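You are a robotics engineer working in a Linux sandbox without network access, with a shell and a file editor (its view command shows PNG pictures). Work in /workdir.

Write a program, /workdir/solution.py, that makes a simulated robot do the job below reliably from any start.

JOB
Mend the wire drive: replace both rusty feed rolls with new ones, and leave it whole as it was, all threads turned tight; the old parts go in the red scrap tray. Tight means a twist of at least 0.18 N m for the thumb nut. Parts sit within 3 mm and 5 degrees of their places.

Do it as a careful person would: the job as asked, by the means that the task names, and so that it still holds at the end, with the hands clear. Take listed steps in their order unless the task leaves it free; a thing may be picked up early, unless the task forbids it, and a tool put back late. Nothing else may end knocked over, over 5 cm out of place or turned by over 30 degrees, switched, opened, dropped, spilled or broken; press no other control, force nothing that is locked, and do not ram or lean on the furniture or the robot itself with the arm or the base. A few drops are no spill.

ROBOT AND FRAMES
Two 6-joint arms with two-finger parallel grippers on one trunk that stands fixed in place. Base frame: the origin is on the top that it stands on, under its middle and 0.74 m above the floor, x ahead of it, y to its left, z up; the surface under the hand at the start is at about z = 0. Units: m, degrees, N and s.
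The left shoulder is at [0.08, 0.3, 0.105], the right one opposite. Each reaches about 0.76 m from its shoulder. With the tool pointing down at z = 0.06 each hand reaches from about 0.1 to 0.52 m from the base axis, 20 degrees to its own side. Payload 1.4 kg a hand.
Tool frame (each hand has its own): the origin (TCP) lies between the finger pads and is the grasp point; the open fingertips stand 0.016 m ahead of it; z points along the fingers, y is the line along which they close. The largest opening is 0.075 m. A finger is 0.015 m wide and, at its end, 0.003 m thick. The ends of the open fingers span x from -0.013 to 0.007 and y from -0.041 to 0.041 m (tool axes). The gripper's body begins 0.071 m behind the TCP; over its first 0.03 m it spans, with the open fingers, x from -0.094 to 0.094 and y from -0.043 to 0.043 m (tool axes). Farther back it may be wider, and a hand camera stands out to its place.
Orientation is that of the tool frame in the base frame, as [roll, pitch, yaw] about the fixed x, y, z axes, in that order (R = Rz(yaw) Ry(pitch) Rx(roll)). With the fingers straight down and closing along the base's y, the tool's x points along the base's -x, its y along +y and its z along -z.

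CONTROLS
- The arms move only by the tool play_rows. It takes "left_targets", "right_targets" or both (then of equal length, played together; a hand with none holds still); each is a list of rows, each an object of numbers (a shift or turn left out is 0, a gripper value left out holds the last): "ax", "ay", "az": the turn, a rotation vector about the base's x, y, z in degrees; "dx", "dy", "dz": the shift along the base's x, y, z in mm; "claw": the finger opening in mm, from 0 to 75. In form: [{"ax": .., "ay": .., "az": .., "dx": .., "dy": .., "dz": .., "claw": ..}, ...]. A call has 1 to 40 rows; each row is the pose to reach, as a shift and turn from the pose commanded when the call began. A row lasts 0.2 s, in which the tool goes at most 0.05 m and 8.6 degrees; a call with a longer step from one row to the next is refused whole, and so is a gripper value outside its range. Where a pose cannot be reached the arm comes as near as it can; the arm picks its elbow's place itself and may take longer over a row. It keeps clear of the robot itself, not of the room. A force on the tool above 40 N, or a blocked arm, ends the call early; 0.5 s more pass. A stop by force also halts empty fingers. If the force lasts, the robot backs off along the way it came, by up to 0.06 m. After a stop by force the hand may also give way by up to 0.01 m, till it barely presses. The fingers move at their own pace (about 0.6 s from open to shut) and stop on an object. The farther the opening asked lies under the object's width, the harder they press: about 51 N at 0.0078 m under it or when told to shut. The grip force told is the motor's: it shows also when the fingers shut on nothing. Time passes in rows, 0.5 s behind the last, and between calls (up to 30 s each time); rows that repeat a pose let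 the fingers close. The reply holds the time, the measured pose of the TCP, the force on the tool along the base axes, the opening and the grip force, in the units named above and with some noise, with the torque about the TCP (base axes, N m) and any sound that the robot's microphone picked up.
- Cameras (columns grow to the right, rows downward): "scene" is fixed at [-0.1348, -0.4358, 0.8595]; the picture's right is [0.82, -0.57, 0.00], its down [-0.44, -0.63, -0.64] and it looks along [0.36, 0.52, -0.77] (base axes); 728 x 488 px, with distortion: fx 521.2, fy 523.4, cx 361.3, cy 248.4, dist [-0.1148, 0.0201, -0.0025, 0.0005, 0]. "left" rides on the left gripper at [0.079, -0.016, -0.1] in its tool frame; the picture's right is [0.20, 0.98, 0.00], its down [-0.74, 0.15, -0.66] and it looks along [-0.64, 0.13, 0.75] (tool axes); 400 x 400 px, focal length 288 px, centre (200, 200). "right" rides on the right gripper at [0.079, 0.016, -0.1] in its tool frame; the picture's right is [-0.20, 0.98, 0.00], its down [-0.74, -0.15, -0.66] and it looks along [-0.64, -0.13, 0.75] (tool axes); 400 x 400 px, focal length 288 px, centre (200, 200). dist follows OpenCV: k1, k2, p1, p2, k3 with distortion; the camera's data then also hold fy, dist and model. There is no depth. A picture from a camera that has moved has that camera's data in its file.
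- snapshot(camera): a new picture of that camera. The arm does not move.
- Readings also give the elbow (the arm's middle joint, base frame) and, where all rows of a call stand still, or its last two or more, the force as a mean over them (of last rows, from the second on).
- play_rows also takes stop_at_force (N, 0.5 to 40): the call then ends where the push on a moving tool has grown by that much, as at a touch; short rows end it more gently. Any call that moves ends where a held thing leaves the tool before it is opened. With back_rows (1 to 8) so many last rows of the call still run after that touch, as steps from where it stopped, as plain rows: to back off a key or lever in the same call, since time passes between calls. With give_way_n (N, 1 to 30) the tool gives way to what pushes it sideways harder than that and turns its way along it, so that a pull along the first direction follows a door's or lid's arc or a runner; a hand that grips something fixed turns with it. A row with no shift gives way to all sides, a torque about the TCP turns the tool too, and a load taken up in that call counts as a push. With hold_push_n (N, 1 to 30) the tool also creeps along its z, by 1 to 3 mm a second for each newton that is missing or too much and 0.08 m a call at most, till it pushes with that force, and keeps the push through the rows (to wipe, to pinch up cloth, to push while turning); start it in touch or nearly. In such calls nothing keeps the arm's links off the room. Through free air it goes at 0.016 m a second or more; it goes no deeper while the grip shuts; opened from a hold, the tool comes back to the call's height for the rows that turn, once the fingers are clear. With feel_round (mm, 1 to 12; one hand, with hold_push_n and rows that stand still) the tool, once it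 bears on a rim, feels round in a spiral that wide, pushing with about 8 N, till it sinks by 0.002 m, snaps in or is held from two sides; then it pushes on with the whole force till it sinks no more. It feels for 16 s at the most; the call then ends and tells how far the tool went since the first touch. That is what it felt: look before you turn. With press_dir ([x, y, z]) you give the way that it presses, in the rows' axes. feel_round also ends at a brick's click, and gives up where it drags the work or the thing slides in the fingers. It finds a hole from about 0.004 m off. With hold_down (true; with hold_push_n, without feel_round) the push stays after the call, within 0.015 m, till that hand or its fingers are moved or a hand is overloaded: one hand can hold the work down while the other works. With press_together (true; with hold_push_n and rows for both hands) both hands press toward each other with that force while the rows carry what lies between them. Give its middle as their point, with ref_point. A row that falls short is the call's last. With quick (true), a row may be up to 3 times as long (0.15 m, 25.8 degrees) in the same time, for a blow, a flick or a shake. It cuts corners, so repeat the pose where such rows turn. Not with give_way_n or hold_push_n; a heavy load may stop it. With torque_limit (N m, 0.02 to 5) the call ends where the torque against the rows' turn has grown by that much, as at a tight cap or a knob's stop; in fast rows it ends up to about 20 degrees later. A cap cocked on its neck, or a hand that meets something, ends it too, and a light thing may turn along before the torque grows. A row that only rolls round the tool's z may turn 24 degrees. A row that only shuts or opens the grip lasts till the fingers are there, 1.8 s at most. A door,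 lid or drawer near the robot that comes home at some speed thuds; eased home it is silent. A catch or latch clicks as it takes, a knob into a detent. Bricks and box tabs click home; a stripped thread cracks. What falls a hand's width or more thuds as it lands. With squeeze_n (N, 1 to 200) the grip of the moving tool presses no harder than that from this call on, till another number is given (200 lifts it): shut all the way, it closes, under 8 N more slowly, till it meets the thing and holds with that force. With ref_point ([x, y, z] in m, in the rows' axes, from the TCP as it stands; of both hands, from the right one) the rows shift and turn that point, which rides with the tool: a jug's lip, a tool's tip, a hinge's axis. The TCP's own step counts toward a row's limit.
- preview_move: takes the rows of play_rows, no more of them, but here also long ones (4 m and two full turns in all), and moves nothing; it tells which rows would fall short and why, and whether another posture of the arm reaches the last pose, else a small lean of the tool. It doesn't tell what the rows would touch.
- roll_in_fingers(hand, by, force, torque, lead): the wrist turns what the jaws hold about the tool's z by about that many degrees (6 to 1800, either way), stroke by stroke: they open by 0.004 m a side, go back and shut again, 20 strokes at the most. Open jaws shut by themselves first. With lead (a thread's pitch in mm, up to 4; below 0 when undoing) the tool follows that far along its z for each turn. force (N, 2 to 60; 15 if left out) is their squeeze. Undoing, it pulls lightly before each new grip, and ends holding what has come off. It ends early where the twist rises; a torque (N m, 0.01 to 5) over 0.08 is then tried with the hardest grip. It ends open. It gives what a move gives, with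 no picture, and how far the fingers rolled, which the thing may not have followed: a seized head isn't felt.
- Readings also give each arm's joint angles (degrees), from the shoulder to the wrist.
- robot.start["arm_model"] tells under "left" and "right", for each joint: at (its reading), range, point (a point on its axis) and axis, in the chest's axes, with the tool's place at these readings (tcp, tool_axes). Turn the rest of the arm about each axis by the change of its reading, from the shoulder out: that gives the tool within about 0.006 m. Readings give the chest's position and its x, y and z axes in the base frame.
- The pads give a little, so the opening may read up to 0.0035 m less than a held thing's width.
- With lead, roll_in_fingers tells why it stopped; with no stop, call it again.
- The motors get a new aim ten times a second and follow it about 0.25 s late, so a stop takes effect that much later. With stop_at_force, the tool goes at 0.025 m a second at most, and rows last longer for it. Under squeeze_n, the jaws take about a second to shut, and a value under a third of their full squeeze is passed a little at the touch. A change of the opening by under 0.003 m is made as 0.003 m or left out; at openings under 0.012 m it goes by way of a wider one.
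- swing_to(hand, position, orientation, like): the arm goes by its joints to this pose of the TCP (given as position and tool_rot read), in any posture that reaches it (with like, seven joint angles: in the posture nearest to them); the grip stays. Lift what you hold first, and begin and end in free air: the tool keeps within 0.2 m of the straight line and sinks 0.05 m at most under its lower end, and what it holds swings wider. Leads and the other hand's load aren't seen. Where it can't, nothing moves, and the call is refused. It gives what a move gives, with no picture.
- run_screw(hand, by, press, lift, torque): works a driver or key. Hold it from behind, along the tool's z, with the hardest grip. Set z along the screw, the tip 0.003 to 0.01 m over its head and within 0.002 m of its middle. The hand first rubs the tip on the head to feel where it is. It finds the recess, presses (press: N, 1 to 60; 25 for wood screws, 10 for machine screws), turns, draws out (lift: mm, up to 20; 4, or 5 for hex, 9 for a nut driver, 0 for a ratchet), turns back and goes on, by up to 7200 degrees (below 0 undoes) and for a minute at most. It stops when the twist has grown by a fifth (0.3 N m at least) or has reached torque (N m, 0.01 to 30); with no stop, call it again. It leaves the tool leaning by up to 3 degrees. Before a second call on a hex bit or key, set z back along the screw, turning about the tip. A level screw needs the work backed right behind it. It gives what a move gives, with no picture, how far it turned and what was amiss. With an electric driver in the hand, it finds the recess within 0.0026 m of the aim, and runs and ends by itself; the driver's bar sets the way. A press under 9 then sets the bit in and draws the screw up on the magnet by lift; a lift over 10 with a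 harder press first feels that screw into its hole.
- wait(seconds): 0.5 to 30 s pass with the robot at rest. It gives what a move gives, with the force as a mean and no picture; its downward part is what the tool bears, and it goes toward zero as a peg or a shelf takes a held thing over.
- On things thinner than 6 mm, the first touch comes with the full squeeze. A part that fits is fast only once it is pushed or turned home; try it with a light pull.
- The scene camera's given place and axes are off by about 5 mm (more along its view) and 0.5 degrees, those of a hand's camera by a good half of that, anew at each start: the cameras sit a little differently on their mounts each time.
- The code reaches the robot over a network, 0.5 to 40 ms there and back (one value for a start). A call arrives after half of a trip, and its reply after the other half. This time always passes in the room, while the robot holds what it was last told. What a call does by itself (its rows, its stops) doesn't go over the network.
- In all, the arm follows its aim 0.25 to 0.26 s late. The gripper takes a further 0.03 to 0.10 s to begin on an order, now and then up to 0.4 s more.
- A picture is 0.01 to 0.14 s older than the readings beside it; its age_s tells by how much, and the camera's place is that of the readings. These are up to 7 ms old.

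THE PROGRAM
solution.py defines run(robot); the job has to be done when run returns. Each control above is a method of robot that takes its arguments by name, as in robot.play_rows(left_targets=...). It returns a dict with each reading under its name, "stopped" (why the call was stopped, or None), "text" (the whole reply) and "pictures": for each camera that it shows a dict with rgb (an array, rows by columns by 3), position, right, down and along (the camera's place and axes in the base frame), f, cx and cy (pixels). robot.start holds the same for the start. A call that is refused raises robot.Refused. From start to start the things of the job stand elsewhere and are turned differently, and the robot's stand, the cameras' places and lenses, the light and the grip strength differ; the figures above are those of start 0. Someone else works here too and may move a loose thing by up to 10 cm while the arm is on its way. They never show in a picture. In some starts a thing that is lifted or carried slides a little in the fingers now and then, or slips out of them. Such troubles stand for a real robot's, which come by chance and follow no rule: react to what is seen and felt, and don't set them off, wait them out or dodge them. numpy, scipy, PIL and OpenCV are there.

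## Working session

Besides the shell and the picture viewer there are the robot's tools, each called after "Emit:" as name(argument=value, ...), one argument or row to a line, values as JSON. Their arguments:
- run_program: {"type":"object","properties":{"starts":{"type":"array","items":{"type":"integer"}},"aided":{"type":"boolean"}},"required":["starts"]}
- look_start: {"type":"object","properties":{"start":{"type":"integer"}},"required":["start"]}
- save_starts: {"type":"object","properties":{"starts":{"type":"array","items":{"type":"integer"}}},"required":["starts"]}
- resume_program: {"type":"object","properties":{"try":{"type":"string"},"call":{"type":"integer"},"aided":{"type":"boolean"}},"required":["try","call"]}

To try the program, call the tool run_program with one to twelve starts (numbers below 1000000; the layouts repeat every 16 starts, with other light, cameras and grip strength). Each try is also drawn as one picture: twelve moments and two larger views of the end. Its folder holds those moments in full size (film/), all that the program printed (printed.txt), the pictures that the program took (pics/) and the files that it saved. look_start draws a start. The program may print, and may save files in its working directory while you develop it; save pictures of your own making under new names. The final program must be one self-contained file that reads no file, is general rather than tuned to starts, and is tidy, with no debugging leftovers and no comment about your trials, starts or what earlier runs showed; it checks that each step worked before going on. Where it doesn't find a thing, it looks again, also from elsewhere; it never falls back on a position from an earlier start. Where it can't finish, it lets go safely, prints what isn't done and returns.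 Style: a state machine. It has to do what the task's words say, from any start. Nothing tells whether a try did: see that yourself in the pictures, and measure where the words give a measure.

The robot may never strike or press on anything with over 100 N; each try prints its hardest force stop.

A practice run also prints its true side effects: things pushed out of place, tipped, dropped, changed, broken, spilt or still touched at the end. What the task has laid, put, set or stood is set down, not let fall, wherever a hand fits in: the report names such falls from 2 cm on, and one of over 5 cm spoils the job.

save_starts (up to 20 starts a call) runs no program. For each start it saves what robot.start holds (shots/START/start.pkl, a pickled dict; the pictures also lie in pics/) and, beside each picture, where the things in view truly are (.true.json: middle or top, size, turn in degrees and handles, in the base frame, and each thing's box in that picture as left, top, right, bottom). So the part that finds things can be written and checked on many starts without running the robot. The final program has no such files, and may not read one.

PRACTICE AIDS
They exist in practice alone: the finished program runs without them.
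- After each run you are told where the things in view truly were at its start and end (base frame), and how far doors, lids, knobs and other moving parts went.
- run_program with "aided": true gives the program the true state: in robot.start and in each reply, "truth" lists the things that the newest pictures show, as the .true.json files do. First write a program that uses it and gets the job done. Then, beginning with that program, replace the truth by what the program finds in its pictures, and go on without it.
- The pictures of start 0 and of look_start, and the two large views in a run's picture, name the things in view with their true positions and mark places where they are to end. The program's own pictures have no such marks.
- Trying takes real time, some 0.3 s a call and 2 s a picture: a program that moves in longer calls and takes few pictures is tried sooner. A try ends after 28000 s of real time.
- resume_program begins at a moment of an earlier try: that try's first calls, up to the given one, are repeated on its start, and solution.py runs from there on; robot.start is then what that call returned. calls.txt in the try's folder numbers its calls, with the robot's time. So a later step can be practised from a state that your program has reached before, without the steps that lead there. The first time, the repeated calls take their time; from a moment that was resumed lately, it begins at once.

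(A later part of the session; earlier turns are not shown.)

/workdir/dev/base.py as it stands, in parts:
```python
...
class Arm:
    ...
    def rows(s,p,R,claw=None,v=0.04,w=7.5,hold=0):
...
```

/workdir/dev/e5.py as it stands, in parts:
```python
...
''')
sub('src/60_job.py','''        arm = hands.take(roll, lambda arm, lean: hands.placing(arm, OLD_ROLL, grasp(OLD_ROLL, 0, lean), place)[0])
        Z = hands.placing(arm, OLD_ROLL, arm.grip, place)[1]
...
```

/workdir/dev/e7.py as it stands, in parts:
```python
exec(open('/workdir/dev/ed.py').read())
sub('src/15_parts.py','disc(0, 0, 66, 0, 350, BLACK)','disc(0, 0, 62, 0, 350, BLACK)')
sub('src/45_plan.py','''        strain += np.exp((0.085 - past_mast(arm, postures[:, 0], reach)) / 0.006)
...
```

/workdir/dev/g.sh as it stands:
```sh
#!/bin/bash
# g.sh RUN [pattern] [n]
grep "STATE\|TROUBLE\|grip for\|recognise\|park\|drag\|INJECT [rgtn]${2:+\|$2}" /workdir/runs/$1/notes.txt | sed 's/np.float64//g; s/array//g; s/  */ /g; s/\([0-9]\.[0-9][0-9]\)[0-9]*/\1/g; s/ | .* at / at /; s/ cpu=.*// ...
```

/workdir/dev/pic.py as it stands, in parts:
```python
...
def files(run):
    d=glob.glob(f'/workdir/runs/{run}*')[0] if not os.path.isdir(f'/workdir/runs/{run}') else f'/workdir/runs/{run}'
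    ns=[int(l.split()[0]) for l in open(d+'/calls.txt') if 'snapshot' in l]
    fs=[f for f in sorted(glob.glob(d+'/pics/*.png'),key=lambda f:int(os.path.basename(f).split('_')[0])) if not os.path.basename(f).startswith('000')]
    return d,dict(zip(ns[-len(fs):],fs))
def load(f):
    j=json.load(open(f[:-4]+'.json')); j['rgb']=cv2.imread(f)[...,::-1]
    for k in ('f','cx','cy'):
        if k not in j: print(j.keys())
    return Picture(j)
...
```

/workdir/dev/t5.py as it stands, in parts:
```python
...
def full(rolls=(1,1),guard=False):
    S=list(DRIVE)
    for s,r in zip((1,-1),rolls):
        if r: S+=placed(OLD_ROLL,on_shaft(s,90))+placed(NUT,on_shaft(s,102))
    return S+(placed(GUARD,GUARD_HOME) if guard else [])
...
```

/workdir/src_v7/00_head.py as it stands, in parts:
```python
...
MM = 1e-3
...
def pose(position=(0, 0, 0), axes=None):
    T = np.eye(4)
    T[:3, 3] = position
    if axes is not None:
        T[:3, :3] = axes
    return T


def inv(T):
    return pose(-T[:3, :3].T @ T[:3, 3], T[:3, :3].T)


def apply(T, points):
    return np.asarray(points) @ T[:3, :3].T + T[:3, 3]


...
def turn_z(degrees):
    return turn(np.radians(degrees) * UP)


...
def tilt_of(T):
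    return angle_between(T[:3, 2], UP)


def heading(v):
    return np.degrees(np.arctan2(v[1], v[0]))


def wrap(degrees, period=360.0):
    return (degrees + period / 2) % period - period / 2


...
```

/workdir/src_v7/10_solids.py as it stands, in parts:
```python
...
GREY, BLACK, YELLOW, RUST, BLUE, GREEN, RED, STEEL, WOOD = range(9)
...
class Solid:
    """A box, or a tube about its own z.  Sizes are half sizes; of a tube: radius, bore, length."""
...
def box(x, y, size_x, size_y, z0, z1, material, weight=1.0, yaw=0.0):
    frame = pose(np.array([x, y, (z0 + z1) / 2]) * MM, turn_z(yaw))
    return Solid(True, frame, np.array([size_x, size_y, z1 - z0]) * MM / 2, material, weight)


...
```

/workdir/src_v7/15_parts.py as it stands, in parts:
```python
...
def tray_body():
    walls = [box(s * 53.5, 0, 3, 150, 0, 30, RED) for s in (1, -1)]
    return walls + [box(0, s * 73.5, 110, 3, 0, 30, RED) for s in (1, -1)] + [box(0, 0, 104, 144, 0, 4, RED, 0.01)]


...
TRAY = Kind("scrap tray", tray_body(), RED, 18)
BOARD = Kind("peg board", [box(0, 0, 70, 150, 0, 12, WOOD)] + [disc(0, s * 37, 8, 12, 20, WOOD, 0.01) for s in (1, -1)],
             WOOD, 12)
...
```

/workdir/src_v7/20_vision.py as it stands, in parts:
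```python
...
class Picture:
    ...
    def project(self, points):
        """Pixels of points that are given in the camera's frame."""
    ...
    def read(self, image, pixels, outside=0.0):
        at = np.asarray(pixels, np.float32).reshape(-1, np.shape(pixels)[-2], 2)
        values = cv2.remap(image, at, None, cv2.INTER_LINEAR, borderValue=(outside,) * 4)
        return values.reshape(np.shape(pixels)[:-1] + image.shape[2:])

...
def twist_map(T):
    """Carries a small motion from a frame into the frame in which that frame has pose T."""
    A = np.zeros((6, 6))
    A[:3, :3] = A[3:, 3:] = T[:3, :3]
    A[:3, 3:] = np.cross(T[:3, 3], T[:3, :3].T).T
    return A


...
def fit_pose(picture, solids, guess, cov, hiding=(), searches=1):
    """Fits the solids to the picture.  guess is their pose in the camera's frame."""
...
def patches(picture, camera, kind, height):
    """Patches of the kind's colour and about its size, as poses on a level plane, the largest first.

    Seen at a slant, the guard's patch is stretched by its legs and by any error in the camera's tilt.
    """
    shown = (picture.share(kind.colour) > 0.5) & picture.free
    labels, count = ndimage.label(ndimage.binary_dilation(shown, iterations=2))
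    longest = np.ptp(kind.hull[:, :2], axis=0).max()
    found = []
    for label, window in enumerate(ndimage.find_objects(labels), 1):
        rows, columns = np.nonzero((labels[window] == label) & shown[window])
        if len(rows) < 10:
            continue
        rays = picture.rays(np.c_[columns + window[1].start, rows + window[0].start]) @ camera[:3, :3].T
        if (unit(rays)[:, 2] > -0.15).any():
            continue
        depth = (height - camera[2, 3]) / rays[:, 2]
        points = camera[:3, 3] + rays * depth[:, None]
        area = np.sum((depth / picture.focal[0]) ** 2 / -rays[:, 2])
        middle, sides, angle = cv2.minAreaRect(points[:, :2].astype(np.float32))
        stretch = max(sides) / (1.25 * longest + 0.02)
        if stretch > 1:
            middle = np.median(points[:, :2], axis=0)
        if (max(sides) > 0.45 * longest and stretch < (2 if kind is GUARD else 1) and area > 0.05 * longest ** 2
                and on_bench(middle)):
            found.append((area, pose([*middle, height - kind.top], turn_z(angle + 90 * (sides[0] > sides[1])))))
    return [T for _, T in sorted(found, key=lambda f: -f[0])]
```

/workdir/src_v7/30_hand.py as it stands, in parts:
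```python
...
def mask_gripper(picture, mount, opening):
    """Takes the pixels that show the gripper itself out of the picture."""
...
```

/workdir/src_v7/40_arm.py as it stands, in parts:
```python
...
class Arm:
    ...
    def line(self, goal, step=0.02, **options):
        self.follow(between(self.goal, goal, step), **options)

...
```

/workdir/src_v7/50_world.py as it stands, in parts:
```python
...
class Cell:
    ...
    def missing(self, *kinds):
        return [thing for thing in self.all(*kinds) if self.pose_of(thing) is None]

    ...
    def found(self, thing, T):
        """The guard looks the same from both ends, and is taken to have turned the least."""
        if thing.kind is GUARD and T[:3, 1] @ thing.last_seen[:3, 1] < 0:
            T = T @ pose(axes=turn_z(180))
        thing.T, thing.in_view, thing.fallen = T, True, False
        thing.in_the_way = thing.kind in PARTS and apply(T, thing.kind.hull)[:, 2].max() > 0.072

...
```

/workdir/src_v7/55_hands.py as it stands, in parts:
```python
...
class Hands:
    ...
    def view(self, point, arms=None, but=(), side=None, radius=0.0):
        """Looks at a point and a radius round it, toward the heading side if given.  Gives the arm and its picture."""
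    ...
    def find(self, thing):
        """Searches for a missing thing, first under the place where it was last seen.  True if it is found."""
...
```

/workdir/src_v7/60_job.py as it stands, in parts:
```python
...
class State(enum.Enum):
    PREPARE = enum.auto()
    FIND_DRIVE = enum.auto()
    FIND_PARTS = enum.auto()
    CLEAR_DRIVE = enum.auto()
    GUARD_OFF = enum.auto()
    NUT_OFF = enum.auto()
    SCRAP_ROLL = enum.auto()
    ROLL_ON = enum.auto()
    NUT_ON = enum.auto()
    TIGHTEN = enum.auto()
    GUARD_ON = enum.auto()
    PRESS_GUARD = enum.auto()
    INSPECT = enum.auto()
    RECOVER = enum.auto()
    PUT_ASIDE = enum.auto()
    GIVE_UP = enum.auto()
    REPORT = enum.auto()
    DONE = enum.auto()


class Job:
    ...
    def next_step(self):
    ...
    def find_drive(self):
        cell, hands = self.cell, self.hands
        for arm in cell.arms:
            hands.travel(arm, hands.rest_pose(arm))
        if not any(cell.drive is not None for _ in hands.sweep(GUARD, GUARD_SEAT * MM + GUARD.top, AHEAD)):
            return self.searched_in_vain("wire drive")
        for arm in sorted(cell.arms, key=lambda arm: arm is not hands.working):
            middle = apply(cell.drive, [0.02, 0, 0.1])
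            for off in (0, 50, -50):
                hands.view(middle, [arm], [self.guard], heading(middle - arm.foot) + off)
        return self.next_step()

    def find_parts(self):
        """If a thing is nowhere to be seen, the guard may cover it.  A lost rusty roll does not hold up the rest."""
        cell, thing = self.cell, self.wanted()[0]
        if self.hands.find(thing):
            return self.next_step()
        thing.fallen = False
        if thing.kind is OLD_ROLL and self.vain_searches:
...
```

```bash
cd /workdir; cat > dev/t44.py <<'E'
import sys; sys.argv=sys.argv[:1]
exec(open('/workdir/dev/pic.py').read().split("if __name__=='__main__'")[0])
ims=[]
for d in sorted(glob.glob('/workdir/runs/060_*')):
    _,fs=files(os.path.basename(d)); kept=pickle.load(open(d+'/kept.pkl','rb'))
    for k in kept:
        if k['tag']=='scrap tray' and k['ag']>0.7 and k['count']>90 and k['n'] in fs:
            T=k['T']; W=k['camera']@T
            if W[0,0]<0: T=T@pose(axes=turn_z(180))
            eye=inv(T)[:3,3]
            if eye[0]>-0.1: continue
            pic=load(fs[k['n']]); y,z=np.meshgrid(np.arange(90,-90,-0.25),np.arange(40,-10,-0.25))
            px=pic.project(apply(T,np.stack([np.full(y.shape,-55.),y,z],-1)*MM))
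            im=pic.read(pic.rgb,px)[...,::-1].astype(np.uint8).copy()
            for yy in range(-80,81,10): cv2.line(im,(int((90-yy)*4),0),(int((90-yy)*4),8 if yy else 20),(0,255,0),1)
            for zz in range(0,31,5): cv2.line(im,(0,int((40-zz)*4)),(20 if zz%10==0 else 10,int((40-zz)*4)),(0,255,0),1)
            ims.append(im)
print(len(ims)); ims=ims[:10]
if len(ims)%2: ims.append(ims[0]*0)
cv2.imwrite('/workdir/dev/m.png',np.vstack([np.hstack(ims[i:i+2]) for i in range(0,len(ims),2)]))
E
python3 dev/t44.py
```

```text
10
```

View /workdir/dev/m.png

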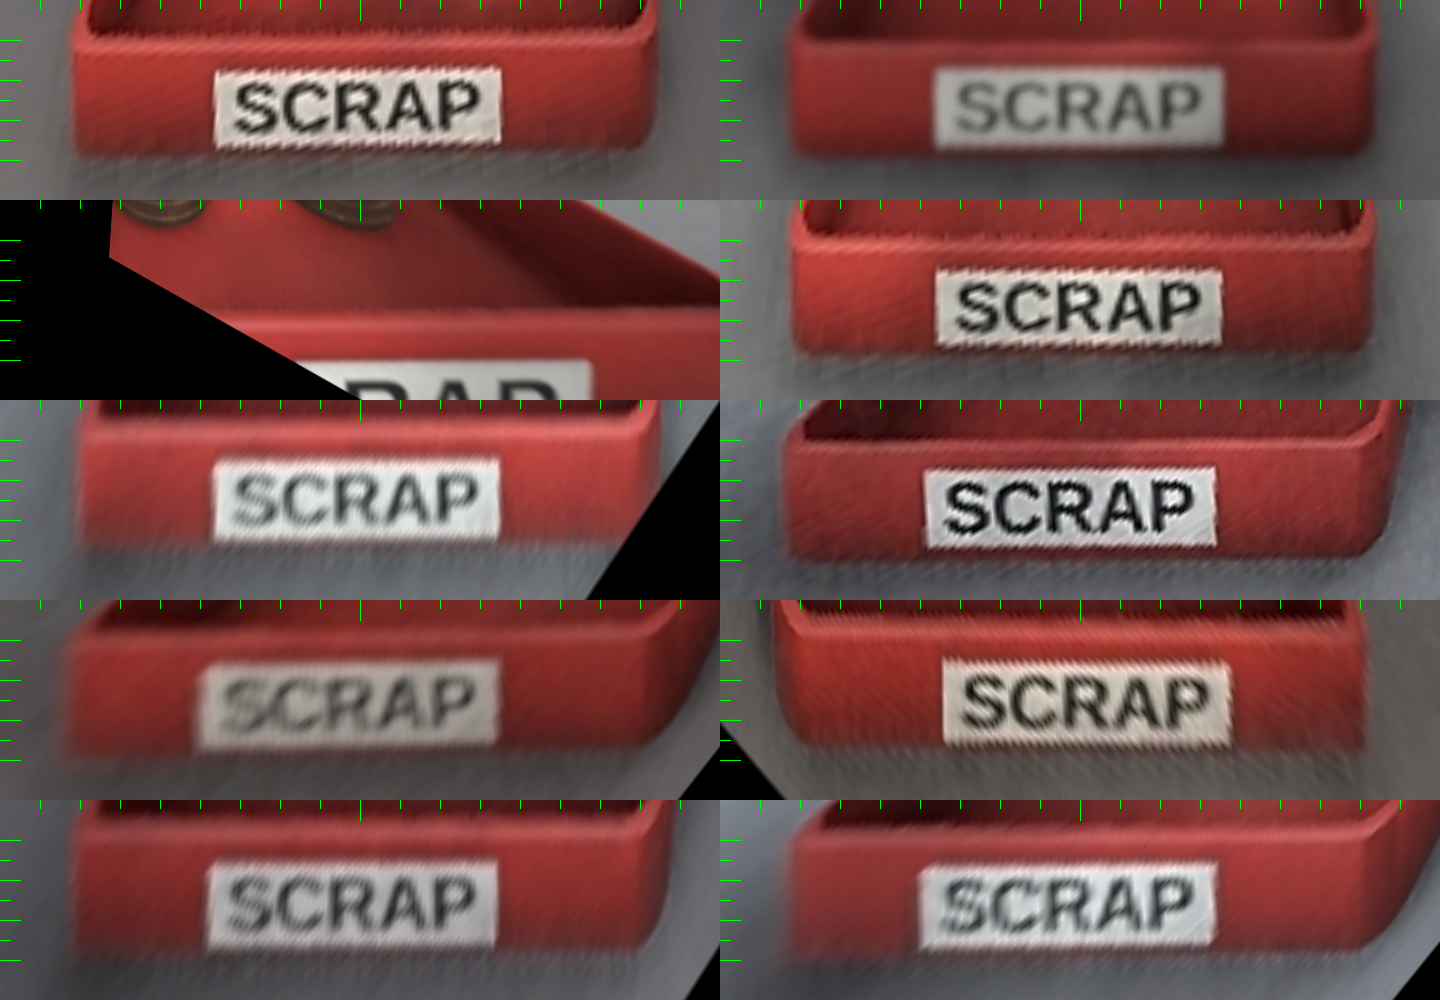

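```bash
cd /workdir; export OMP_NUM_THREADS=1 OPENBLAS_NUM_THREADS=1; cat > dev/t45.py <<'E'
import sys; pats=sys.argv[1:]; sys.argv=sys.argv[:1]
exec(open('/workdir/dev/pic.py').read().split("if __name__=='__main__'")[0])
FITS=[]
base=[s for s in TRAY.solids if s.material==RED]
models={'old':base,'label':base+[box(-55,0,0.4,72,2,22,STEEL)]}
R=[]
for d in sorted(sum([glob.glob('/workdir/runs/%s*'%p) for p in pats],[])):
    if not os.path.exists(d+'/kept.pkl'): continue
    _,fs=files(os.path.basename(d)); kept=pickle.load(open(d+'/kept.pkl','rb')); rows=[]
    for k in kept:
        if k['tag']=='scrap tray' and k['n'] in fs and k['ag']>0.3 and 'args' in k:
            pic=load(fs[k['n']]); mask_gripper(pic,k['mount'],k['width']); _,g,cov,hid,se=k['args']; hid=[Solid(*s) for s in hid]
            if (k['camera']@g)[0,0]<0: Z=pose(axes=turn_z(180)); g=g@Z; cov=twist_map(Z)@cov@twist_map(Z).T
            out=[]
            for name,m in models.items():
                f=fit_pose(pic,m,g,cov,hid,se); W=k['camera']@f.T
                out.append((f.agreement,f.count,*(W[:3,3]/MM),tilt_of(W),heading(W[:3,0])))
            rows.append((k['n'],out))
    for n,o in rows:
        o=np.array(o); R.append(o)
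        if np.linalg.norm(o[0,2:4]-o[1,2:4])>5: print(os.path.basename(d),n,np.round(o[0],2),np.round(o[1],2),'med',np.median([r[1][1][2:4] for r in rows],0))
R=np.array(R); print(len(R),'agreement',R[:,:,0].mean(0),'below .55',(R[:,:,0]<.55).mean(0),'tilt',R[:,:,5].mean(0),'z',R[:,:,4].mean(0),R[:,:,4].std(0),'yaw sd',R[:,:,6].std(0))
E
python3 dev/t45.py 060 058 2>&1 | tail -30
```

```text
060_start329 323 [  0.7   83.04 375.25 253.41  -6.84   0.87  -1.28] [  0.8  101.92 371.18 257.54  -3.46   0.82   0.96] med [370.4  258.74]
060_start330 277 [  0.54  62.68 391.62 186.15 -16.03   3.67  -5.54] [  0.68 103.08 377.9  189.01 -11.57   1.41  -1.18] med [375.52 195.61]
060_start330 287 [  0.67 117.09 393.65 179.55 -15.82   1.12  -0.61] [  0.71 185.57 374.59 192.11  -7.85   1.53   0.24] med [375.52 195.61]
060_start332 292 [  0.72  76.93 380.15 202.9   -6.57   1.62   0.9 ] [  0.77 131.1  377.41 207.31  -3.47   2.3    2.27] med [377.07 209.29]
060_start332 301 [  0.75 115.74 378.6  206.8   -3.69   1.26  -0.37] [  0.77 198.78 378.76 201.58  -4.6    1.71   0.91] med [377.07 209.29]
060_start333 290 [  0.74  74.42 356.91 207.19  -3.03   1.8   -0.14] [  0.7  101.79 359.52 197.26  -6.94   1.71  -0.04] med [357.16 204.04]
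060_start336 284 [  0.62 113.32 322.6  302.5   -3.78   3.01  -0.34] [  0.7  130.38 316.94 302.48  -2.94   1.21  -0.49] med [318.14 306.21]
060_start336 293 [  0.6  105.81 325.09 302.84  -5.41   4.36   0.23] [  0.76 173.82 316.06 302.57  -1.44   1.8   -1.08] med [318.14 306.21]
060_start340 138 [  0.46  40.76 320.41 349.18  -2.79   2.83  -3.86] [  0.69  50.84 316.27 352.25  -4.81   2.17   0.4 ] med [315.68 351.  ]
060_start340 149 [  0.44  37.3  324.65 354.3   -5.6    3.77  -1.74] [  0.68  56.45 315.79 351.    -2.36   1.59   0.09] med [315.68 351.  ]
121 agreement [0.71 0.75] below .55 [0.04 0.01] tilt [1.45 1.21] z [-4.6  -4.14] [2.67 2.14] yaw sd [1.04 0.69]
```

```bash
cd /workdir; python3 - <<'E'
def sub(p,a,b):
    s=open(p).read(); assert s.count(a)==1,(p,a,s.count(a)); open(p,'w').write(s.replace(a,b))
sub('src/15_parts.py','''    walls = [box(s * 53.5, 0, 3, 150, 0, 30, RED) for s in (1, -1)]
    return walls + [box(0, s * 73.5, 110, 3, 0, 30, RED) for s in (1, -1)] + [box(0, 0, 104, 144, 0, 4, RED, 0.01)]
''','''    floor, label = box(0, 0, 104, 144, 0, 4, RED, 0.01), box(-55, 0, 0.4, 72, 2, 22, STEEL)
    walls = [box(s * 53.5, 0, 3, 150, 0, 30, RED) for s in (1, -1)]
    return walls + [box(0, s * 73.5, 110, 3, 0, 30, RED) for s in (1, -1)] + [floor, label]
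''')
sub('src/20_vision.py','''            found.append((area, pose([*middle, height - kind.top], turn_z(angle + 90 * (sides[0] > sides[1])))))
''','''            yaw = wrap(angle + 90 * (sides[0] > sides[1]), 180)
            found.append((area, pose([*middle, height - kind.top], turn_z(yaw))))
''')
sub('src/60_job.py','''    FIND_PARTS = enum.auto()
''','''    FIND_BOARD = enum.auto()
    FIND_PARTS = enum.auto()
''')
sub('src/60_job.py','''                hands.view(middle, [arm], [self.guard], heading(middle - arm.foot) + off)
        return self.next_step()
''','''                hands.view(middle, [arm], [self.guard], heading(middle - arm.foot) + off)
        return State.FIND_BOARD

    def find_board(self):
        """The job does not need the peg board, but nothing is to be set on it or knocked against it."""
        for board in self.cell.missing(BOARD):
            self.hands.find(board)
        return self.next_step()
''')
E
grep -n "patches(" src/*.py; dev/mk.sh
```

```text
src/20_vision.py:296:def patches(picture, camera, kind, height):
src/50_world.py:146:        for T in patches(picture, arm.camera, GUARD, top[2, 3])[:2] + self.overviewed[:1]:
src/50_world.py:231:        guesses = [thing.T] + (patches(picture, arm.camera, kind, kind.top)[:1] if kind is BOARD else [])
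src/50_world.py:249:        for T in patches(picture, arm.camera, kind, kind.top)[:4]:
src/50_world.py:270:        self.overviewed = patches(picture, picture.given, kind, height)[:4]
```

Emit:
run_program(
  starts=[337,332,342,343,344,345,346,347,349,350,354,357],
  aided=true,
)

```text
start 337: the program ran to its end; ended at 1017 s after 681 calls; force stops 0; side effects: none; picture: runs/061_start337/film.png
truly, at the start (base frame, m): new feed roll middle [0.433, -0.29, 0.006], turned 124.0 degrees; new feed roll middle [0.286, -0.463, 0.006], turned -33.0 degrees; roll guard middle [0.288, -0.05, 0.111], turned -90.0 degrees; scrap top [0.37, 0.25, 0.004], turned -90.0 degrees; red scrap tray middle [0.37, 0.25, 0.015], turned -90.0 degrees; peg board middle [0.3, -0.32, 0.01], turned -90.0 degrees; leaflet middle [0.67, -0.036, 0.133], turned -96.0 degrees
truly, at the end (base frame, m): roll guard middle [0.288, -0.05, 0.111], turned -90.0 degrees; rusty feed roll middle [0.368, 0.221, 0.01], turned -10.0 degrees; rusty feed roll middle [0.369, 0.28, 0.01], turned 30.0 degrees; scrap top [0.37, 0.25, 0.004], turned -90.0 degrees; peg board middle [0.3, -0.32, 0.01], turned -90.0 degrees; red scrap tray middle [0.37, 0.25, 0.015], turned -90.0 degrees
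NUT_ON: the thumb nut is not where it was
done: rusty rolls in the tray, 2 of 2
done: new rolls on their shafts, 2 of 2
done: thumb nuts tight, 2 of 2
done: guard clicked home, 1 of 1

start 332: the program ran to its end; ended at 1022 s after 673 calls; force stops 0; side effects: none; picture: runs/061_start332/film.png
truly, at the start (base frame, m): new feed roll middle [0.221, -0.29, 0.006], turned 75.0 degrees; new feed roll middle [0.285, -0.234, 0.006], turned 87.0 degrees; roll guard middle [0.288, -0.1, 0.111], turned -90.0 degrees; rusty feed roll middle [0.304, -0.067, 0.096], turned -90.0 degrees; rusty feed roll middle [0.304, -0.133, 0.096], turned -90.0 degrees; scrap top [0.37, 0.2, 0.004], turned -90.0 degrees; red scrap tray middle [0.37, 0.2, 0.015], turned -90.0 degrees; peg board middle [0.3, -0.37, 0.01], turned -90.0 degrees; leaflet middle [0.656, -0.046, 0.133], turned -91.0 degrees
truly, at the end (base frame, m): new feed roll middle [0.304, -0.133, 0.096], turned -176.0 degrees; new feed roll middle [0.304, -0.067, 0.096], turned 86.0 degrees; roll guard middle [0.288, -0.1, 0.111], turned -90.0 degrees; rusty feed roll middle [0.369, 0.172, 0.01], turned -79.0 degrees; rusty feed roll middle [0.371, 0.227, 0.01], turned -110.0 degrees; scrap top [0.37, 0.2, 0.004], turned -90.0 degrees; peg board middle [0.3, -0.37, 0.01], turned -90.0 degrees; red scrap tray middle [0.37, 0.2, 0.015], turned -90.0 degrees
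GUARD_ON: the guard is not where it was
done: rusty rolls in the tray, 2 of 2
done: new rolls on their shafts, 2 of 2
done: thumb nuts tight, 2 of 2
done: guard clicked home, 1 of 1

start 342: the program ran to its end; ended at 1005 s after 682 calls; force stops 0; side effects: none; picture: runs/061_start342/film.png
truly, at the start (base frame, m): new feed roll middle [0.21, -0.126, 0.006], turned -48.0 degrees; new feed roll middle [0.46, -0.191, 0.006], turned -32.0 degrees; roll guard middle [0.288, -0.1, 0.111], turned -90.0 degrees; scrap top [0.37, 0.2, 0.004], turned -90.0 degrees; red scrap tray middle [0.37, 0.2, 0.015], turned -90.0 degrees; peg board middle [0.3, -0.37, 0.01], turned -90.0 degrees; leaflet middle [0.671, -0.204, 0.133], turned -86.0 degrees
truly, at the end (base frame, m): roll guard middle [0.288, -0.1, 0.111], turned -90.0 degrees; rusty feed roll middle [0.37, 0.171, 0.01], turned -69.0 degrees; rusty feed roll middle [0.369, 0.231, 0.01], turned 40.0 degrees; scrap top [0.37, 0.2, 0.004], turned -90.0 degrees; peg board middle [0.3, -0.37, 0.01], turned -90.0 degrees; red scrap tray middle [0.37, 0.2, 0.015], turned -90.0 degrees
done: rusty rolls in the tray, 2 of 2
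done: new rolls on their shafts, 2 of 2
done: thumb nuts tight, 2 of 2
done: guard clicked home, 1 of 1

start 343: the program ran to its end; ended at 992 s after 646 calls; force stops 0; side effects: none; picture: runs/061_start343/film.png
truly, at the start (base frame, m): new feed roll middle [0.236, -0.023, 0.006], turned 72.0 degrees; new feed roll middle [0.114, -0.113, 0.006], turned 166.0 degrees; roll guard middle [0.288, 0.1, 0.111], turned -90.0 degrees; scrap top [0.37, 0.4, 0.004], turned -90.0 degrees; red scrap tray middle [0.37, 0.4, 0.015], turned -90.0 degrees; peg board middle [0.3, -0.17, 0.01], turned -90.0 degrees; leaflet middle [0.622, 0.18, 0.133], turned -76.0 degrees
truly, at the end (base frame, m): roll guard middle [0.288, 0.1, 0.111], turned -90.0 degrees; rusty feed roll middle [0.367, 0.371, 0.01], turned -13.0 degrees; rusty feed roll middle [0.37, 0.43, 0.01], turned 61.0 degrees; scrap top [0.37, 0.4, 0.004], turned -90.0 degrees; red scrap tray middle [0.37, 0.4, 0.015], turned -90.0 degrees; peg board middle [0.3, -0.17, 0.01], turned -90.0 degrees
ROLL_ON: stopped in row 1 (left hand): the held thing left the tool; the commanded pose is now the measured one
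done: rusty rolls in the tray, 2 of 2
done: new rolls on their shafts, 2 of 2
done: thumb nuts tight, 2 of 2
done: guard clicked home, 1 of 1

start 344: the program ran to its end; ended at 1010 s after 643 calls; force stops 0; side effects: none; picture: runs/061_start344/film.png
truly, at the start (base frame, m): new feed roll middle [0.297, -0.144, 0.006], turned -52.0 degrees; new feed roll middle [0.086, -0.119, 0.006], turned 172.0 degrees; roll guard middle [0.188, 0.0, 0.111], turned -90.0 degrees; rusty feed roll middle [0.204, 0.033, 0.096], turned -90.0 degrees; rusty feed roll middle [0.204, -0.033, 0.096], turned -90.0 degrees; red scrap tray middle [0.27, 0.3, 0.015], turned -90.0 degrees; peg board middle [0.2, -0.27, 0.01], turned -90.0 degrees; leaflet middle [0.552, 0.015, 0.133], turned -94.0 degrees
truly, at the end (base frame, m): new feed roll middle [0.204, 0.033, 0.096], turned -93.0 degrees; new feed roll middle [0.204, -0.033, 0.096], turned 113.0 degrees; roll guard middle [0.188, 0.0, 0.111], turned -90.0 degrees; rusty feed roll middle [0.27, 0.271, 0.01], turned 50.0 degrees; rusty feed roll middle [0.269, 0.33, 0.01], turned 40.0 degrees; scrap top [0.27, 0.3, 0.004], turned -90.0 degrees; red scrap tray middle [0.27, 0.3, 0.015], turned -90.0 degrees; peg board middle [0.2, -0.27, 0.01], turned -90.0 degrees
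done: rusty rolls in the tray, 2 of 2
done: new rolls on their shafts, 2 of 2
done: thumb nuts tight, 2 of 2
done: guard clicked home, 1 of 1

start 345: the program ran to its end; ended at 6968 s after 2251 calls; force stops 0; side effects: none; picture: runs/061_start345/film.png
truly, at the start (base frame, m): new feed roll middle [0.363, -0.272, 0.006], turned 119.0 degrees; new feed roll middle [0.242, -0.208, 0.018], turned 42.0 degrees; thumb nut middle [0.304, -0.017, 0.111], turned -90.0 degrees; roll guard middle [0.288, -0.05, 0.111], turned -90.0 degrees; rusty feed roll middle [0.304, -0.017, 0.096], turned -90.0 degrees; rusty feed roll middle [0.304, -0.083, 0.096], turned -90.0 degrees; scrap top [0.37, 0.25, 0.004], turned -90.0 degrees; red scrap tray middle [0.37, 0.25, 0.015], turned -90.0 degrees; peg board middle [0.189, -0.23, 0.01], turned -124.0 degrees; leaflet middle [0.642, -0.156, 0.133], turned -87.0 degrees
truly, at the end (base frame, m): new feed roll middle [0.304, -0.017, 0.096], turned -172.0 degrees; new feed roll middle [0.304, -0.083, 0.096], turned -7.0 degrees; thumb nut middle [0.304, -0.017, 0.11], turned 55.0 degrees; thumb nut middle [0.147, -0.663, 0.009], turned 50.0 degrees; roll guard middle [0.221, -0.519, 0.033], turned -178.0 degrees; rusty feed roll middle [0.369, 0.221, 0.01], turned 30.0 degrees; rusty feed roll middle [0.37, 0.28, 0.01], turned 40.0 degrees; scrap top [0.37, 0.25, 0.004], turned -90.0 degrees; red scrap tray middle [0.37, 0.25, 0.015], turned -90.0 degrees; peg board middle [0.188, -0.231, 0.01], turned -124.0 degrees
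NUT_ON: the thumb nut is not where it was
the thumb nut is nowhere to be seen
NUT_ON: the thumb nut can't be made out
the thumb nut is nowhere to be seen
NUT_ON: the thumb nut can't be taken as it is needed
the thumb nut is nowhere to be seen
done: rusty rolls in the tray, 2 of 2
done: new rolls on their shafts, 2 of 2
NOT DONE: thumb nuts tight, 1 of 2
NOT DONE: guard clicked home, 0 of 1

start 346: the program ran to its end; ended at 984 s after 669 calls; force stops 0; side effects: none; picture: runs/061_start346/film.png
truly, at the start (base frame, m): new feed roll middle [0.183, -0.173, 0.006], turned -104.0 degrees; new feed roll middle [0.427, -0.313, 0.006], turned 27.0 degrees; roll guard middle [0.288, -0.1, 0.111], turned -90.0 degrees; scrap top [0.37, 0.2, 0.004], turned -90.0 degrees; red scrap tray middle [0.37, 0.2, 0.015], turned -90.0 degrees; peg board middle [0.3, -0.37, 0.01], turned -90.0 degrees; leaflet middle [0.617, -0.047, 0.133], turned -93.0 degrees
truly, at the end (base frame, m): roll guard middle [0.288, -0.1, 0.111], turned -90.0 degrees; rusty feed roll middle [0.373, 0.182, 0.01], turned -61.0 degrees; rusty feed roll middle [0.371, 0.229, 0.01], turned -99.0 degrees; scrap top [0.37, 0.2, 0.004], turned -90.0 degrees; peg board middle [0.3, -0.37, 0.01], turned -90.0 degrees; red scrap tray middle [0.37, 0.2, 0.015], turned -90.0 degrees
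done: rusty rolls in the tray, 2 of 2
done: new rolls on their shafts, 2 of 2
done: thumb nuts tight, 2 of 2
done: guard clicked home, 1 of 1

start 347: the program ran to its end; ended at 1040 s after 676 calls; force stops 0; side effects: none; picture: runs/061_start347/film.png
truly, at the start (base frame, m): new feed roll middle [0.114, -0.105, 0.006], turned 7.0 degrees; new feed roll middle [0.336, 0.03, 0.006], turned -165.0 degrees; roll guard middle [0.188, 0.1, 0.111], turned -90.0 degrees; scrap top [0.27, 0.4, 0.004], turned -90.0 degrees; red scrap tray middle [0.27, 0.4, 0.015], turned -90.0 degrees; peg board middle [0.2, -0.17, 0.01], turned -90.0 degrees; leaflet middle [0.54, 0.025, 0.133], turned -82.0 degrees
truly, at the end (base frame, m): roll guard middle [0.188, 0.1, 0.111], turned -90.0 degrees; rusty feed roll middle [0.269, 0.37, 0.01], turned 80.0 degrees; rusty feed roll middle [0.27, 0.429, 0.01], turned 60.0 degrees; scrap top [0.27, 0.4, 0.004], turned -90.0 degrees; red scrap tray middle [0.27, 0.4, 0.015], turned -90.0 degrees; peg board middle [0.2, -0.17, 0.01], turned -90.0 degrees
ROLL_ON: the new roll is not where it was
ROLL_ON: the new roll is not where it was
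done: rusty rolls in the tray, 2 of 2
done: new rolls on their shafts, 2 of 2
done: thumb nuts tight, 2 of 2
done: guard clicked home, 1 of 1

start 349: the program ran to its end; ended at 994 s after 661 calls; force stops 0; side effects: none; picture: runs/061_start349/film.png
truly, at the start (base frame, m): new feed roll middle [0.357, -0.3, 0.018], turned -49.0 degrees; new feed roll middle [0.393, -0.416, 0.006], turned -117.0 degrees; roll guard middle [0.288, -0.1, 0.111], turned -90.0 degrees; rusty feed roll middle [0.304, -0.067, 0.096], turned -90.0 degrees; rusty feed roll middle [0.304, -0.133, 0.096], turned -90.0 degrees; scrap top [0.37, 0.2, 0.004], turned -90.0 degrees; peg board middle [0.322, -0.291, 0.01], turned -130.0 degrees; red scrap tray middle [0.37, 0.2, 0.015], turned -90.0 degrees; leaflet middle [0.629, -0.021, 0.133], turned -88.0 degrees
truly, at the end (base frame, m): new feed roll middle [0.304, -0.067, 0.096], turned -81.0 degrees; new feed roll middle [0.304, -0.133, 0.096], turned -13.0 degrees; roll guard middle [0.288, -0.1, 0.111], turned -90.0 degrees; rusty feed roll middle [0.367, 0.17, 0.01], turned -70.0 degrees; rusty feed roll middle [0.37, 0.229, 0.01], turned -89.0 degrees; scrap top [0.37, 0.2, 0.004], turned -90.0 degrees; peg board middle [0.322, -0.291, 0.01], turned -130.0 degrees; red scrap tray middle [0.37, 0.2, 0.015], turned -90.0 degrees
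done: rusty rolls in the tray, 2 of 2
done: new rolls on their shafts, 2 of 2
done: thumb nuts tight, 2 of 2
done: guard clicked home, 1 of 1

start 350: the program ran to its end; ended at 1053 s after 692 calls; force stops 0; side effects: none; picture: runs/061_start350/film.png
truly, at the start (base frame, m): new feed roll middle [0.185, -0.064, 0.006], turned -102.0 degrees; roll guard middle [0.288, 0.0, 0.111], turned -90.0 degrees; scrap top [0.37, 0.3, 0.004], turned -90.0 degrees; red scrap tray middle [0.37, 0.3, 0.015], turned -90.0 degrees; peg board middle [0.3, -0.27, 0.01], turned -90.0 degrees; leaflet middle [0.622, -0.102, 0.133], turned -83.0 degrees
truly, at the end (base frame, m): roll guard middle [0.288, 0.0, 0.111], turned -90.0 degrees; rusty feed roll middle [0.369, 0.271, 0.01], turned -16.0 degrees; rusty feed roll middle [0.37, 0.329, 0.01], turned 64.0 degrees; scrap top [0.37, 0.3, 0.004], turned -90.0 degrees; red scrap tray middle [0.37, 0.3, 0.015], turned -90.0 degrees; peg board middle [0.3, -0.27, 0.01], turned -90.0 degrees
NUT_ON: the thumb nut is not where it was
done: rusty rolls in the tray, 2 of 2
done: new rolls on their shafts, 2 of 2
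done: thumb nuts tight, 2 of 2
done: guard clicked home, 1 of 1

start 354: the program ran to its end; ended at 1015 s after 664 calls; force stops 0; side effects: none; picture: runs/061_start354/film.png
truly, at the start (base frame, m): new feed roll middle [0.278, -0.081, 0.013], turned -5.0 degrees; new feed roll middle [0.101, 0.072, 0.006], turned 56.0 degrees; roll guard middle [0.188, 0.05, 0.111], turned -90.0 degrees; red scrap tray middle [0.27, 0.35, 0.015], turned -90.0 degrees; peg board middle [0.278, -0.174, 0.01], turned -67.0 degrees; leaflet middle [0.554, 0.157, 0.133], turned -88.0 degrees
truly, at the end (base frame, m): roll guard middle [0.188, 0.05, 0.111], turned -90.0 degrees; rusty feed roll middle [0.268, 0.321, 0.01], turned 40.0 degrees; rusty feed roll middle [0.269, 0.38, 0.01], turned 41.0 degrees; scrap top [0.27, 0.35, 0.004], turned -90.0 degrees; red scrap tray middle [0.27, 0.35, 0.015], turned -90.0 degrees; peg board middle [0.282, -0.173, 0.01], turned -68.0 degrees
NUT_ON: the thumb nut is not where it was
done: rusty rolls in the tray, 2 of 2
done: new rolls on their shafts, 2 of 2
done: thumb nuts tight, 2 of 2
done: guard clicked home, 1 of 1

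start 357: the program ran to its end; ended at 1185 s after 734 calls; force stops 0; side effects: none; picture: runs/061_start357/film.png
truly, at the start (base frame, m): new feed roll middle [0.274, -0.376, 0.006], turned -124.0 degrees; new feed roll middle [0.457, -0.363, 0.014], turned -132.0 degrees; roll guard middle [0.288, -0.1, 0.111], turned -90.0 degrees; rusty feed roll middle [0.304, -0.067, 0.096], turned -90.0 degrees; rusty feed roll middle [0.304, -0.133, 0.096], turned -90.0 degrees; scrap top [0.37, 0.2, 0.004], turned -90.0 degrees; peg board middle [0.409, -0.344, 0.01], turned -83.0 degrees; red scrap tray middle [0.37, 0.2, 0.015], turned -90.0 degrees; leaflet middle [0.609, 0.008, 0.133], turned -72.0 degrees
truly, at the end (base frame, m): new feed roll middle [0.304, -0.067, 0.096], turned -38.0 degrees; new feed roll middle [0.304, -0.133, 0.096], turned -106.0 degrees; roll guard middle [0.288, -0.1, 0.111], turned -90.0 degrees; rusty feed roll middle [0.37, 0.172, 0.01], turned -70.0 degrees; rusty feed roll middle [0.369, 0.232, 0.01], turned -80.0 degrees; scrap top [0.37, 0.2, 0.004], turned -90.0 degrees; peg board middle [0.409, -0.344, 0.01], turned -83.0 degrees; red scrap tray middle [0.37, 0.2, 0.015], turned -90.0 degrees
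ROLL_ON: the new roll can't be made out beside its seat
done: rusty rolls in the tray, 2 of 2
done: new rolls on their shafts, 2 of 2
done: thumb nuts tight, 2 of 2
done: guard clicked home, 1 of 1
```

```bash
cd /workdir; cp dev/solution_clean_059.py solution.py; dev/g.sh 061_start345 "" 60; grep -c search runs/061_start345/notes.txt; grep "locate thumb" runs/061_start345/notes.txt | sed 's/  */ /g' | awk '{k=substr($1,2)+0} k>520' | cut -c1-110 | head -40
```

```text
#0 STATE PREPARE t=0
#0 STATE FIND_DRIVE t=0
#20 STATE FIND_BOARD t=59
#24 STATE FIND_PARTS t=74
#28 STATE GUARD_OFF t=86
#28 grip for guard 1.47 ('right', 'rel lean 20', 'world lean 20', 'heading -1', 0.05)
#44 park guard [ 320. -460. 0.] -67.56 tilt 0
#56 STATE NUT_OFF t=129
#142 park thumb nut [ 280. -340. 0.] 23.16 tilt 0
#155 STATE NUT_OFF t=279
#230 park thumb nut [ 140. -560. 0.] -73.61 tilt 0
#244 STATE SCRAP_ROLL t=425
#244 grip for rusty roll 3.21 ('left', 'rel lean 10', 'world lean 10', 'heading -80', 0.04)
#275 STATE SCRAP_ROLL t=467
#275 grip for rusty roll 3.59 ('left', 'rel lean 20', 'world lean 20', 'heading -70', 0.04)
#301 STATE ROLL_ON t=510
#301 grip for new roll 3.68 ('right', 'rel lean 10', 'world lean 10', 'heading 0', 0.04)
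#343 STATE ROLL_ON t=557
#343 grip for new roll 3.28 ('right', 'rel lean 15', 'world lean 15', 'heading -20', 0.04)
#377 STATE NUT_ON t=598
#377 grip for thumb nut 1.75 ('right', 'rel lean 0', 'world lean 0', 'heading 13', 0.02)
#412 STATE TIGHTEN t=647
#475 STATE NUT_ON t=757
#475 grip for thumb nut 1.51 ('right', 'rel lean 0', 'world lean 0', 'heading -74', 0.02)
#478 TROUBLE NUT_ON the thumb nut is not where it was
#478 STATE RECOVER t=767
#482 STATE FIND_PARTS t=770
#497 recognise thumb nut 0.05 0.12 t90 h74 at [315.9 21.1 -9.5] tilt 90 err [ 11.9 38.1 -119.5] t0
#513 recognise thumb nut 0.60 0.37 t45 h-91 at [ 281.9 -520.4 24.8] tilt 45 err [134.9 142.6 15.8] t0
#521 recognise thumb nut 0.87 0.65 t43 h-136 at [ 265.5 -509.5 16. ] tilt 43 err [118.5 153.5 7. ] t0
#527 recognise thumb nut 0.50 0.44 t89 h120 at [ 269.6 -477.8 10.6] tilt 89 err [122.6 185.2 1.6] t0
#538 recognise thumb nut 0.76 0.48 t89 h119 at [ 268.6 -478. 12.2] tilt 89 err [121.6 185. 3.2] t0
#551 recognise thumb nut -0.05 0.07 t89 h-152 at [ 343.6 -482.5 -13.5] tilt 89 err [196.6 180.5 -22.5] t0
#563 recognise thumb nut 0.59 0.43 t44 h89 at [ 292.4 -448.3 24.9] tilt 44 err [145.4 214.7 15.9] t0
#569 recognise thumb nut 0.36 0.23 t90 h135 at [ 195.4 -285.1 -18. ] tilt 90 err [-108.6 -268.1 -128. ] t0
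#586 recognise thumb nut 0.79 0.36 t90 h-30 at [ 195.4 -285.5 -10.8] tilt 90 err [-108.6 -268.5 -120.8] t0
#597 recognise thumb nut 0.55 0.16 t90 h59 at [ 246. -173.2 -10.8] tilt 90 err [ -58. -156.2 -120.8] t0
#609 recognise thumb nut 0.65 0.29 t90 h148 at [ 201.2 -266.9 -9.8] tilt 90 err [-102.8 -249.9 -119.8] t0
#620 recognise thumb nut 0.62 0.24 t134 h-90 at [ 120.6 -280.7 -3.2] tilt 134 err [-183.4 -263.7 -113.2] t0
#628 recognise thumb nut 0.48 0.29 t90 h119 at [ 322.2 -123. 7. ] tilt 90 err [ 18.2 -106. -103. ] t0
#636 recognise thumb nut -0.02 0.00 t180 h33 at [283.5 -76.7 -6.5] tilt 180 err [ -20.5 -59.7 -116.5] t0
#648 recognise thumb nut 0.56 0.43 t45 h-90 at [426.1 -75.8 8.9] tilt 45 err [ 122.1 -58.8 -101.1] t0
#656 recognise thumb nut 0.61 0.36 t135 h90 at [415.2 -92. 26.7] tilt 135 err [111.2 -75. -83.3] t0
#664 recognise thumb nut 1.09 0.24 t90 h30 at [328.3 34.9 80.4] tilt 90 err [ 24.3 51.9 -29.6] t0
#673 recognise thumb nut 1.17 0.57 t90 h121 at [53.1 -8.3 8.5] tilt 90 err [-250.9 8.7 -101.5] t0
#683 recognise thumb nut 0.50 0.20 t91 h76 at [295.1 36.4 23.7] tilt 91 err [ -8.9 53.4 -86.3] t0
#701 recognise thumb nut 0.12 0.00 t1 h-85 at [341.4 168.8 13.4] tilt 1 err [ 37.4 185.8 -96.6] t0
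#709 recognise thumb nut 0.49 0.37 t1 h159 at [410.3 -4.2 6.7] tilt 1 err [ 106.3 12.8 -103.3] t0
#719 recognise thumb nut 0.44 0.36 t1 h-103 at [407.8 -0.7 15.7] tilt 1 err [103.8 16.3 -94.3] t0
#726 recognise thumb nut 0.08 0.00 t1 h58 at [431.7 242.2 -16.8] tilt 1 err [ 127.7 259.2 -126.8] t0
#742 recognise thumb nut 0.88 0.11 t89 h90 at [441.3 -20.9 10.6] tilt 89 err [137.3 -3.9 -99.4] t0
#759 recognise thumb nut 0.43 0.26 t1 h-168 at [428.7 257.6 -14. ] tilt 1 err [ 124.7 274.6 -124. ] t0
#767 recognise thumb nut 0.36 0.21 t135 h-46 at [426.3 302.5 -9.5] tilt 135 err [ 122.3 319.5 -119.5] t0
#776 recognise thumb nut 0.66 0.42 t92 h1 at [ 76.4 349.4 -1.6] tilt 92 err [-227.6 366.4 -111.6] t0
#784 recognise thumb nut 0.02 0.00 t0 h-117 at [379. 327. -20.5] tilt 0 err [ 75. 344. -130.5] t0
#795 recognise thumb nut 0.30 0.08 t179 h-124 at [388.2 326.2 -9.2] tilt 179 err [ 84.2 343.2 -119.2] t0
#803 recognise thumb nut 0.40 0.47 t80 h-1 at [427.9 315.7 -14. ] tilt 80 err [ 123.9 332.7 -124. ] t0
#811 recognise thumb nut 0.25 0.08 t95 h-90 at [289.2 619.7 17.2] tilt 95 err [-14.8 636.7 -92.8] t0
#823 recognise thumb nut 0.35 0.00 t87 h-88 at [242. 616.1 14.1] tilt 87 err [-62. 633.1 -95.9] t0
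#833 recognise thumb nut 0.30 0.01 t91 h120 at [143.4 637.5 18. ] tilt 91 err [-160.6 654.5 -92. ] t0
329
#878 locate thumb nut 0.12 4 at [ 154.7 -313.3 9.6] tilt 0 err [-149.3 -296.3 -100.4] t0
#880 locate thumb nut 0.33 5 at [ 350.4 -412.6 11.7] tilt 0 err [ 46.4 -395.6 -98.3] t0
#880 locate thumb nut 0.16 2 at [ 360.2 -301. 8.9] tilt 0 err [ 56.2 -284. -101.1] t0
#880 locate thumb nut 0.19 6 at [ 157.5 -303.6 6.3] tilt 0 err [-146.5 -286.6 -103.7] t0
#885 locate thumb nut 0.23 8 at [ 92.1 -272.1 19.3] tilt 0 err [-211.9 -255.1 -90.7] t0
#885 locate thumb nut 0.27 6 at [ 256.4 -168.2 7.2] tilt 0 err [ -47.6 -151.2 -102.8] t0
#888 locate thumb nut 0.24 10 at [ 359.3 -315.7 14. ] tilt 0 err [ 55.3 -298.7 -96. ] t0
#888 locate thumb nut 0.36 7 at [ 348.8 -430.1 11.4] tilt 0 err [201.8 232.9 2.4] t0
#890 locate thumb nut 0.22 9 at [ 367.8 -324. 13.5] tilt 0 err [ 63.8 -307. -96.5] t0
#890 locate thumb nut 0.26 8 at [ 350.7 -422. 10.5] tilt 0 err [203.7 241. 1.5] t0
#892 locate thumb nut 0.14 3 at [ 372.6 -314.8 10.9] tilt 0 err [ 68.6 -297.8 -99.1] t0
#892 locate thumb nut 0.23 6 at [ 378.4 -308.5 16.2] tilt 0 err [ 74.4 -291.5 -93.8] t0
#898 locate thumb nut 0.15 4 at [ 210.1 -245.7 5.8] tilt 0 err [ -93.9 -228.7 -104.2] t0
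#900 locate thumb nut 0.47 7 at [ 45.4 -33.9 14.3] tilt 0 err [-258.6 -16.9 -95.7] t0
#900 locate thumb nut 0.07 3 at [ 253.9 -211.3 8. ] tilt 0 err [ -50.1 -194.3 -102. ] t0
#902 locate thumb nut 0.42 6 at [ 363.5 -317.2 8.8] tilt 0 err [ 59.5 -300.2 -101.2] t0
#902 locate thumb nut 0.39 6 at [ 375.9 -308.4 11.7] tilt 0 err [ 71.9 -291.4 -98.3] t0
#902 locate thumb nut 0.22 8 at [ 121.6 -246.1 8.2] tilt 0 err [-182.4 -229.1 -101.8] t0
#904 locate thumb nut 0.20 7 at [ 355.3 -302.3 7.6] tilt 0 err [ 51.3 -285.3 -102.4] t0
#904 locate thumb nut 0.20 6 at [ 155.6 -306.9 8.1] tilt 0 err [-148.4 -289.9 -101.9] t0
#906 locate thumb nut 0.26 5 at [ 370.4 -324.7 16.1] tilt 0 err [ 66.4 -307.7 -93.9] t0
#908 locate thumb nut 0.25 10 at [ 368.2 -323. 11.2] tilt 0 err [ 64.2 -306. -98.8] t0
#908 locate thumb nut 0.24 6 at [ 352.3 -423.4 9.5] tilt 0 err [205.3 239.6 0.5] t0
#910 locate thumb nut 0.21 6 at [ 363. -346.5 10.8] tilt 0 err [ 59. -329.5 -99.2] t0
#910 locate thumb nut 0.20 4 at [ 339.7 -440.8 12.7] tilt 0 err [192.7 222.2 3.7] t0
#912 locate thumb nut 0.22 9 at [ 367.1 -324.4 12.9] tilt 0 err [ 63.1 -307.4 -97.1] t0
#912 locate thumb nut 0.25 8 at [ 350.9 -427.7 8.4] tilt 0 err [203.9 235.3 -0.6] t0
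#912 locate thumb nut 0.19 6 at [ 361.1 -387.4 10.1] tilt 0 err [214.1 275.6 1.1] t0
#914 locate thumb nut 0.20 6 at [ 371.6 -331.9 12.6] tilt 0 err [ 67.6 -314.9 -97.4] t0
#914 locate thumb nut 0.37 11 at [ 346.7 -434.6 10.8] tilt 0 err [199.7 228.4 1.8] t0
#914 locate thumb nut 0.55 29 at [ 316. -383.3 39.1] tilt 38 err [169. 279.7 30.1] t0
#916 locate thumb nut 0.29 7 at [ 280.7 -172.4 6.6] tilt 0 err [ -23.3 -155.4 -103.4] t0
#916 locate thumb nut 0.18 8 at [ 330.3 -470.9 10.2] tilt 0 err [183.3 192.1 1.2] t0
#921 locate thumb nut 0.17 3 at [ 385. -287.9 8.9] tilt 0 err [ 81. -270.9 -101.1] t0
#921 locate thumb nut 0.16 3 at [ 364.1 -318.4 9.4] tilt 0 err [ 60.1 -301.4 -100.6] t0
#923 locate thumb nut 0.10 3 at [ 216.7 -246.2 6.7] tilt 0 err [ -87.3 -229.2 -103.3] t0
#923 locate thumb nut 0.37 8 at [ 370.6 -111.8 5.3] tilt 0 err [ 66.6 -94.8 -104.7] t0
#925 locate thumb nut 0.07 2 at [ 355.6 -288.7 5.9] tilt 0 err [ 51.6 -271.7 -104.1] t0
#925 locate thumb nut 0.56 6 at [ 160.3 -303.5 7.5] tilt 0 err [-143.7 -286.5 -102.5] t0
#927 locate thumb nut 0.17 6 at [ 532.4 -107.8 8.4] tilt 0 err [ 228.4 -90.8 -101.6] t0
```

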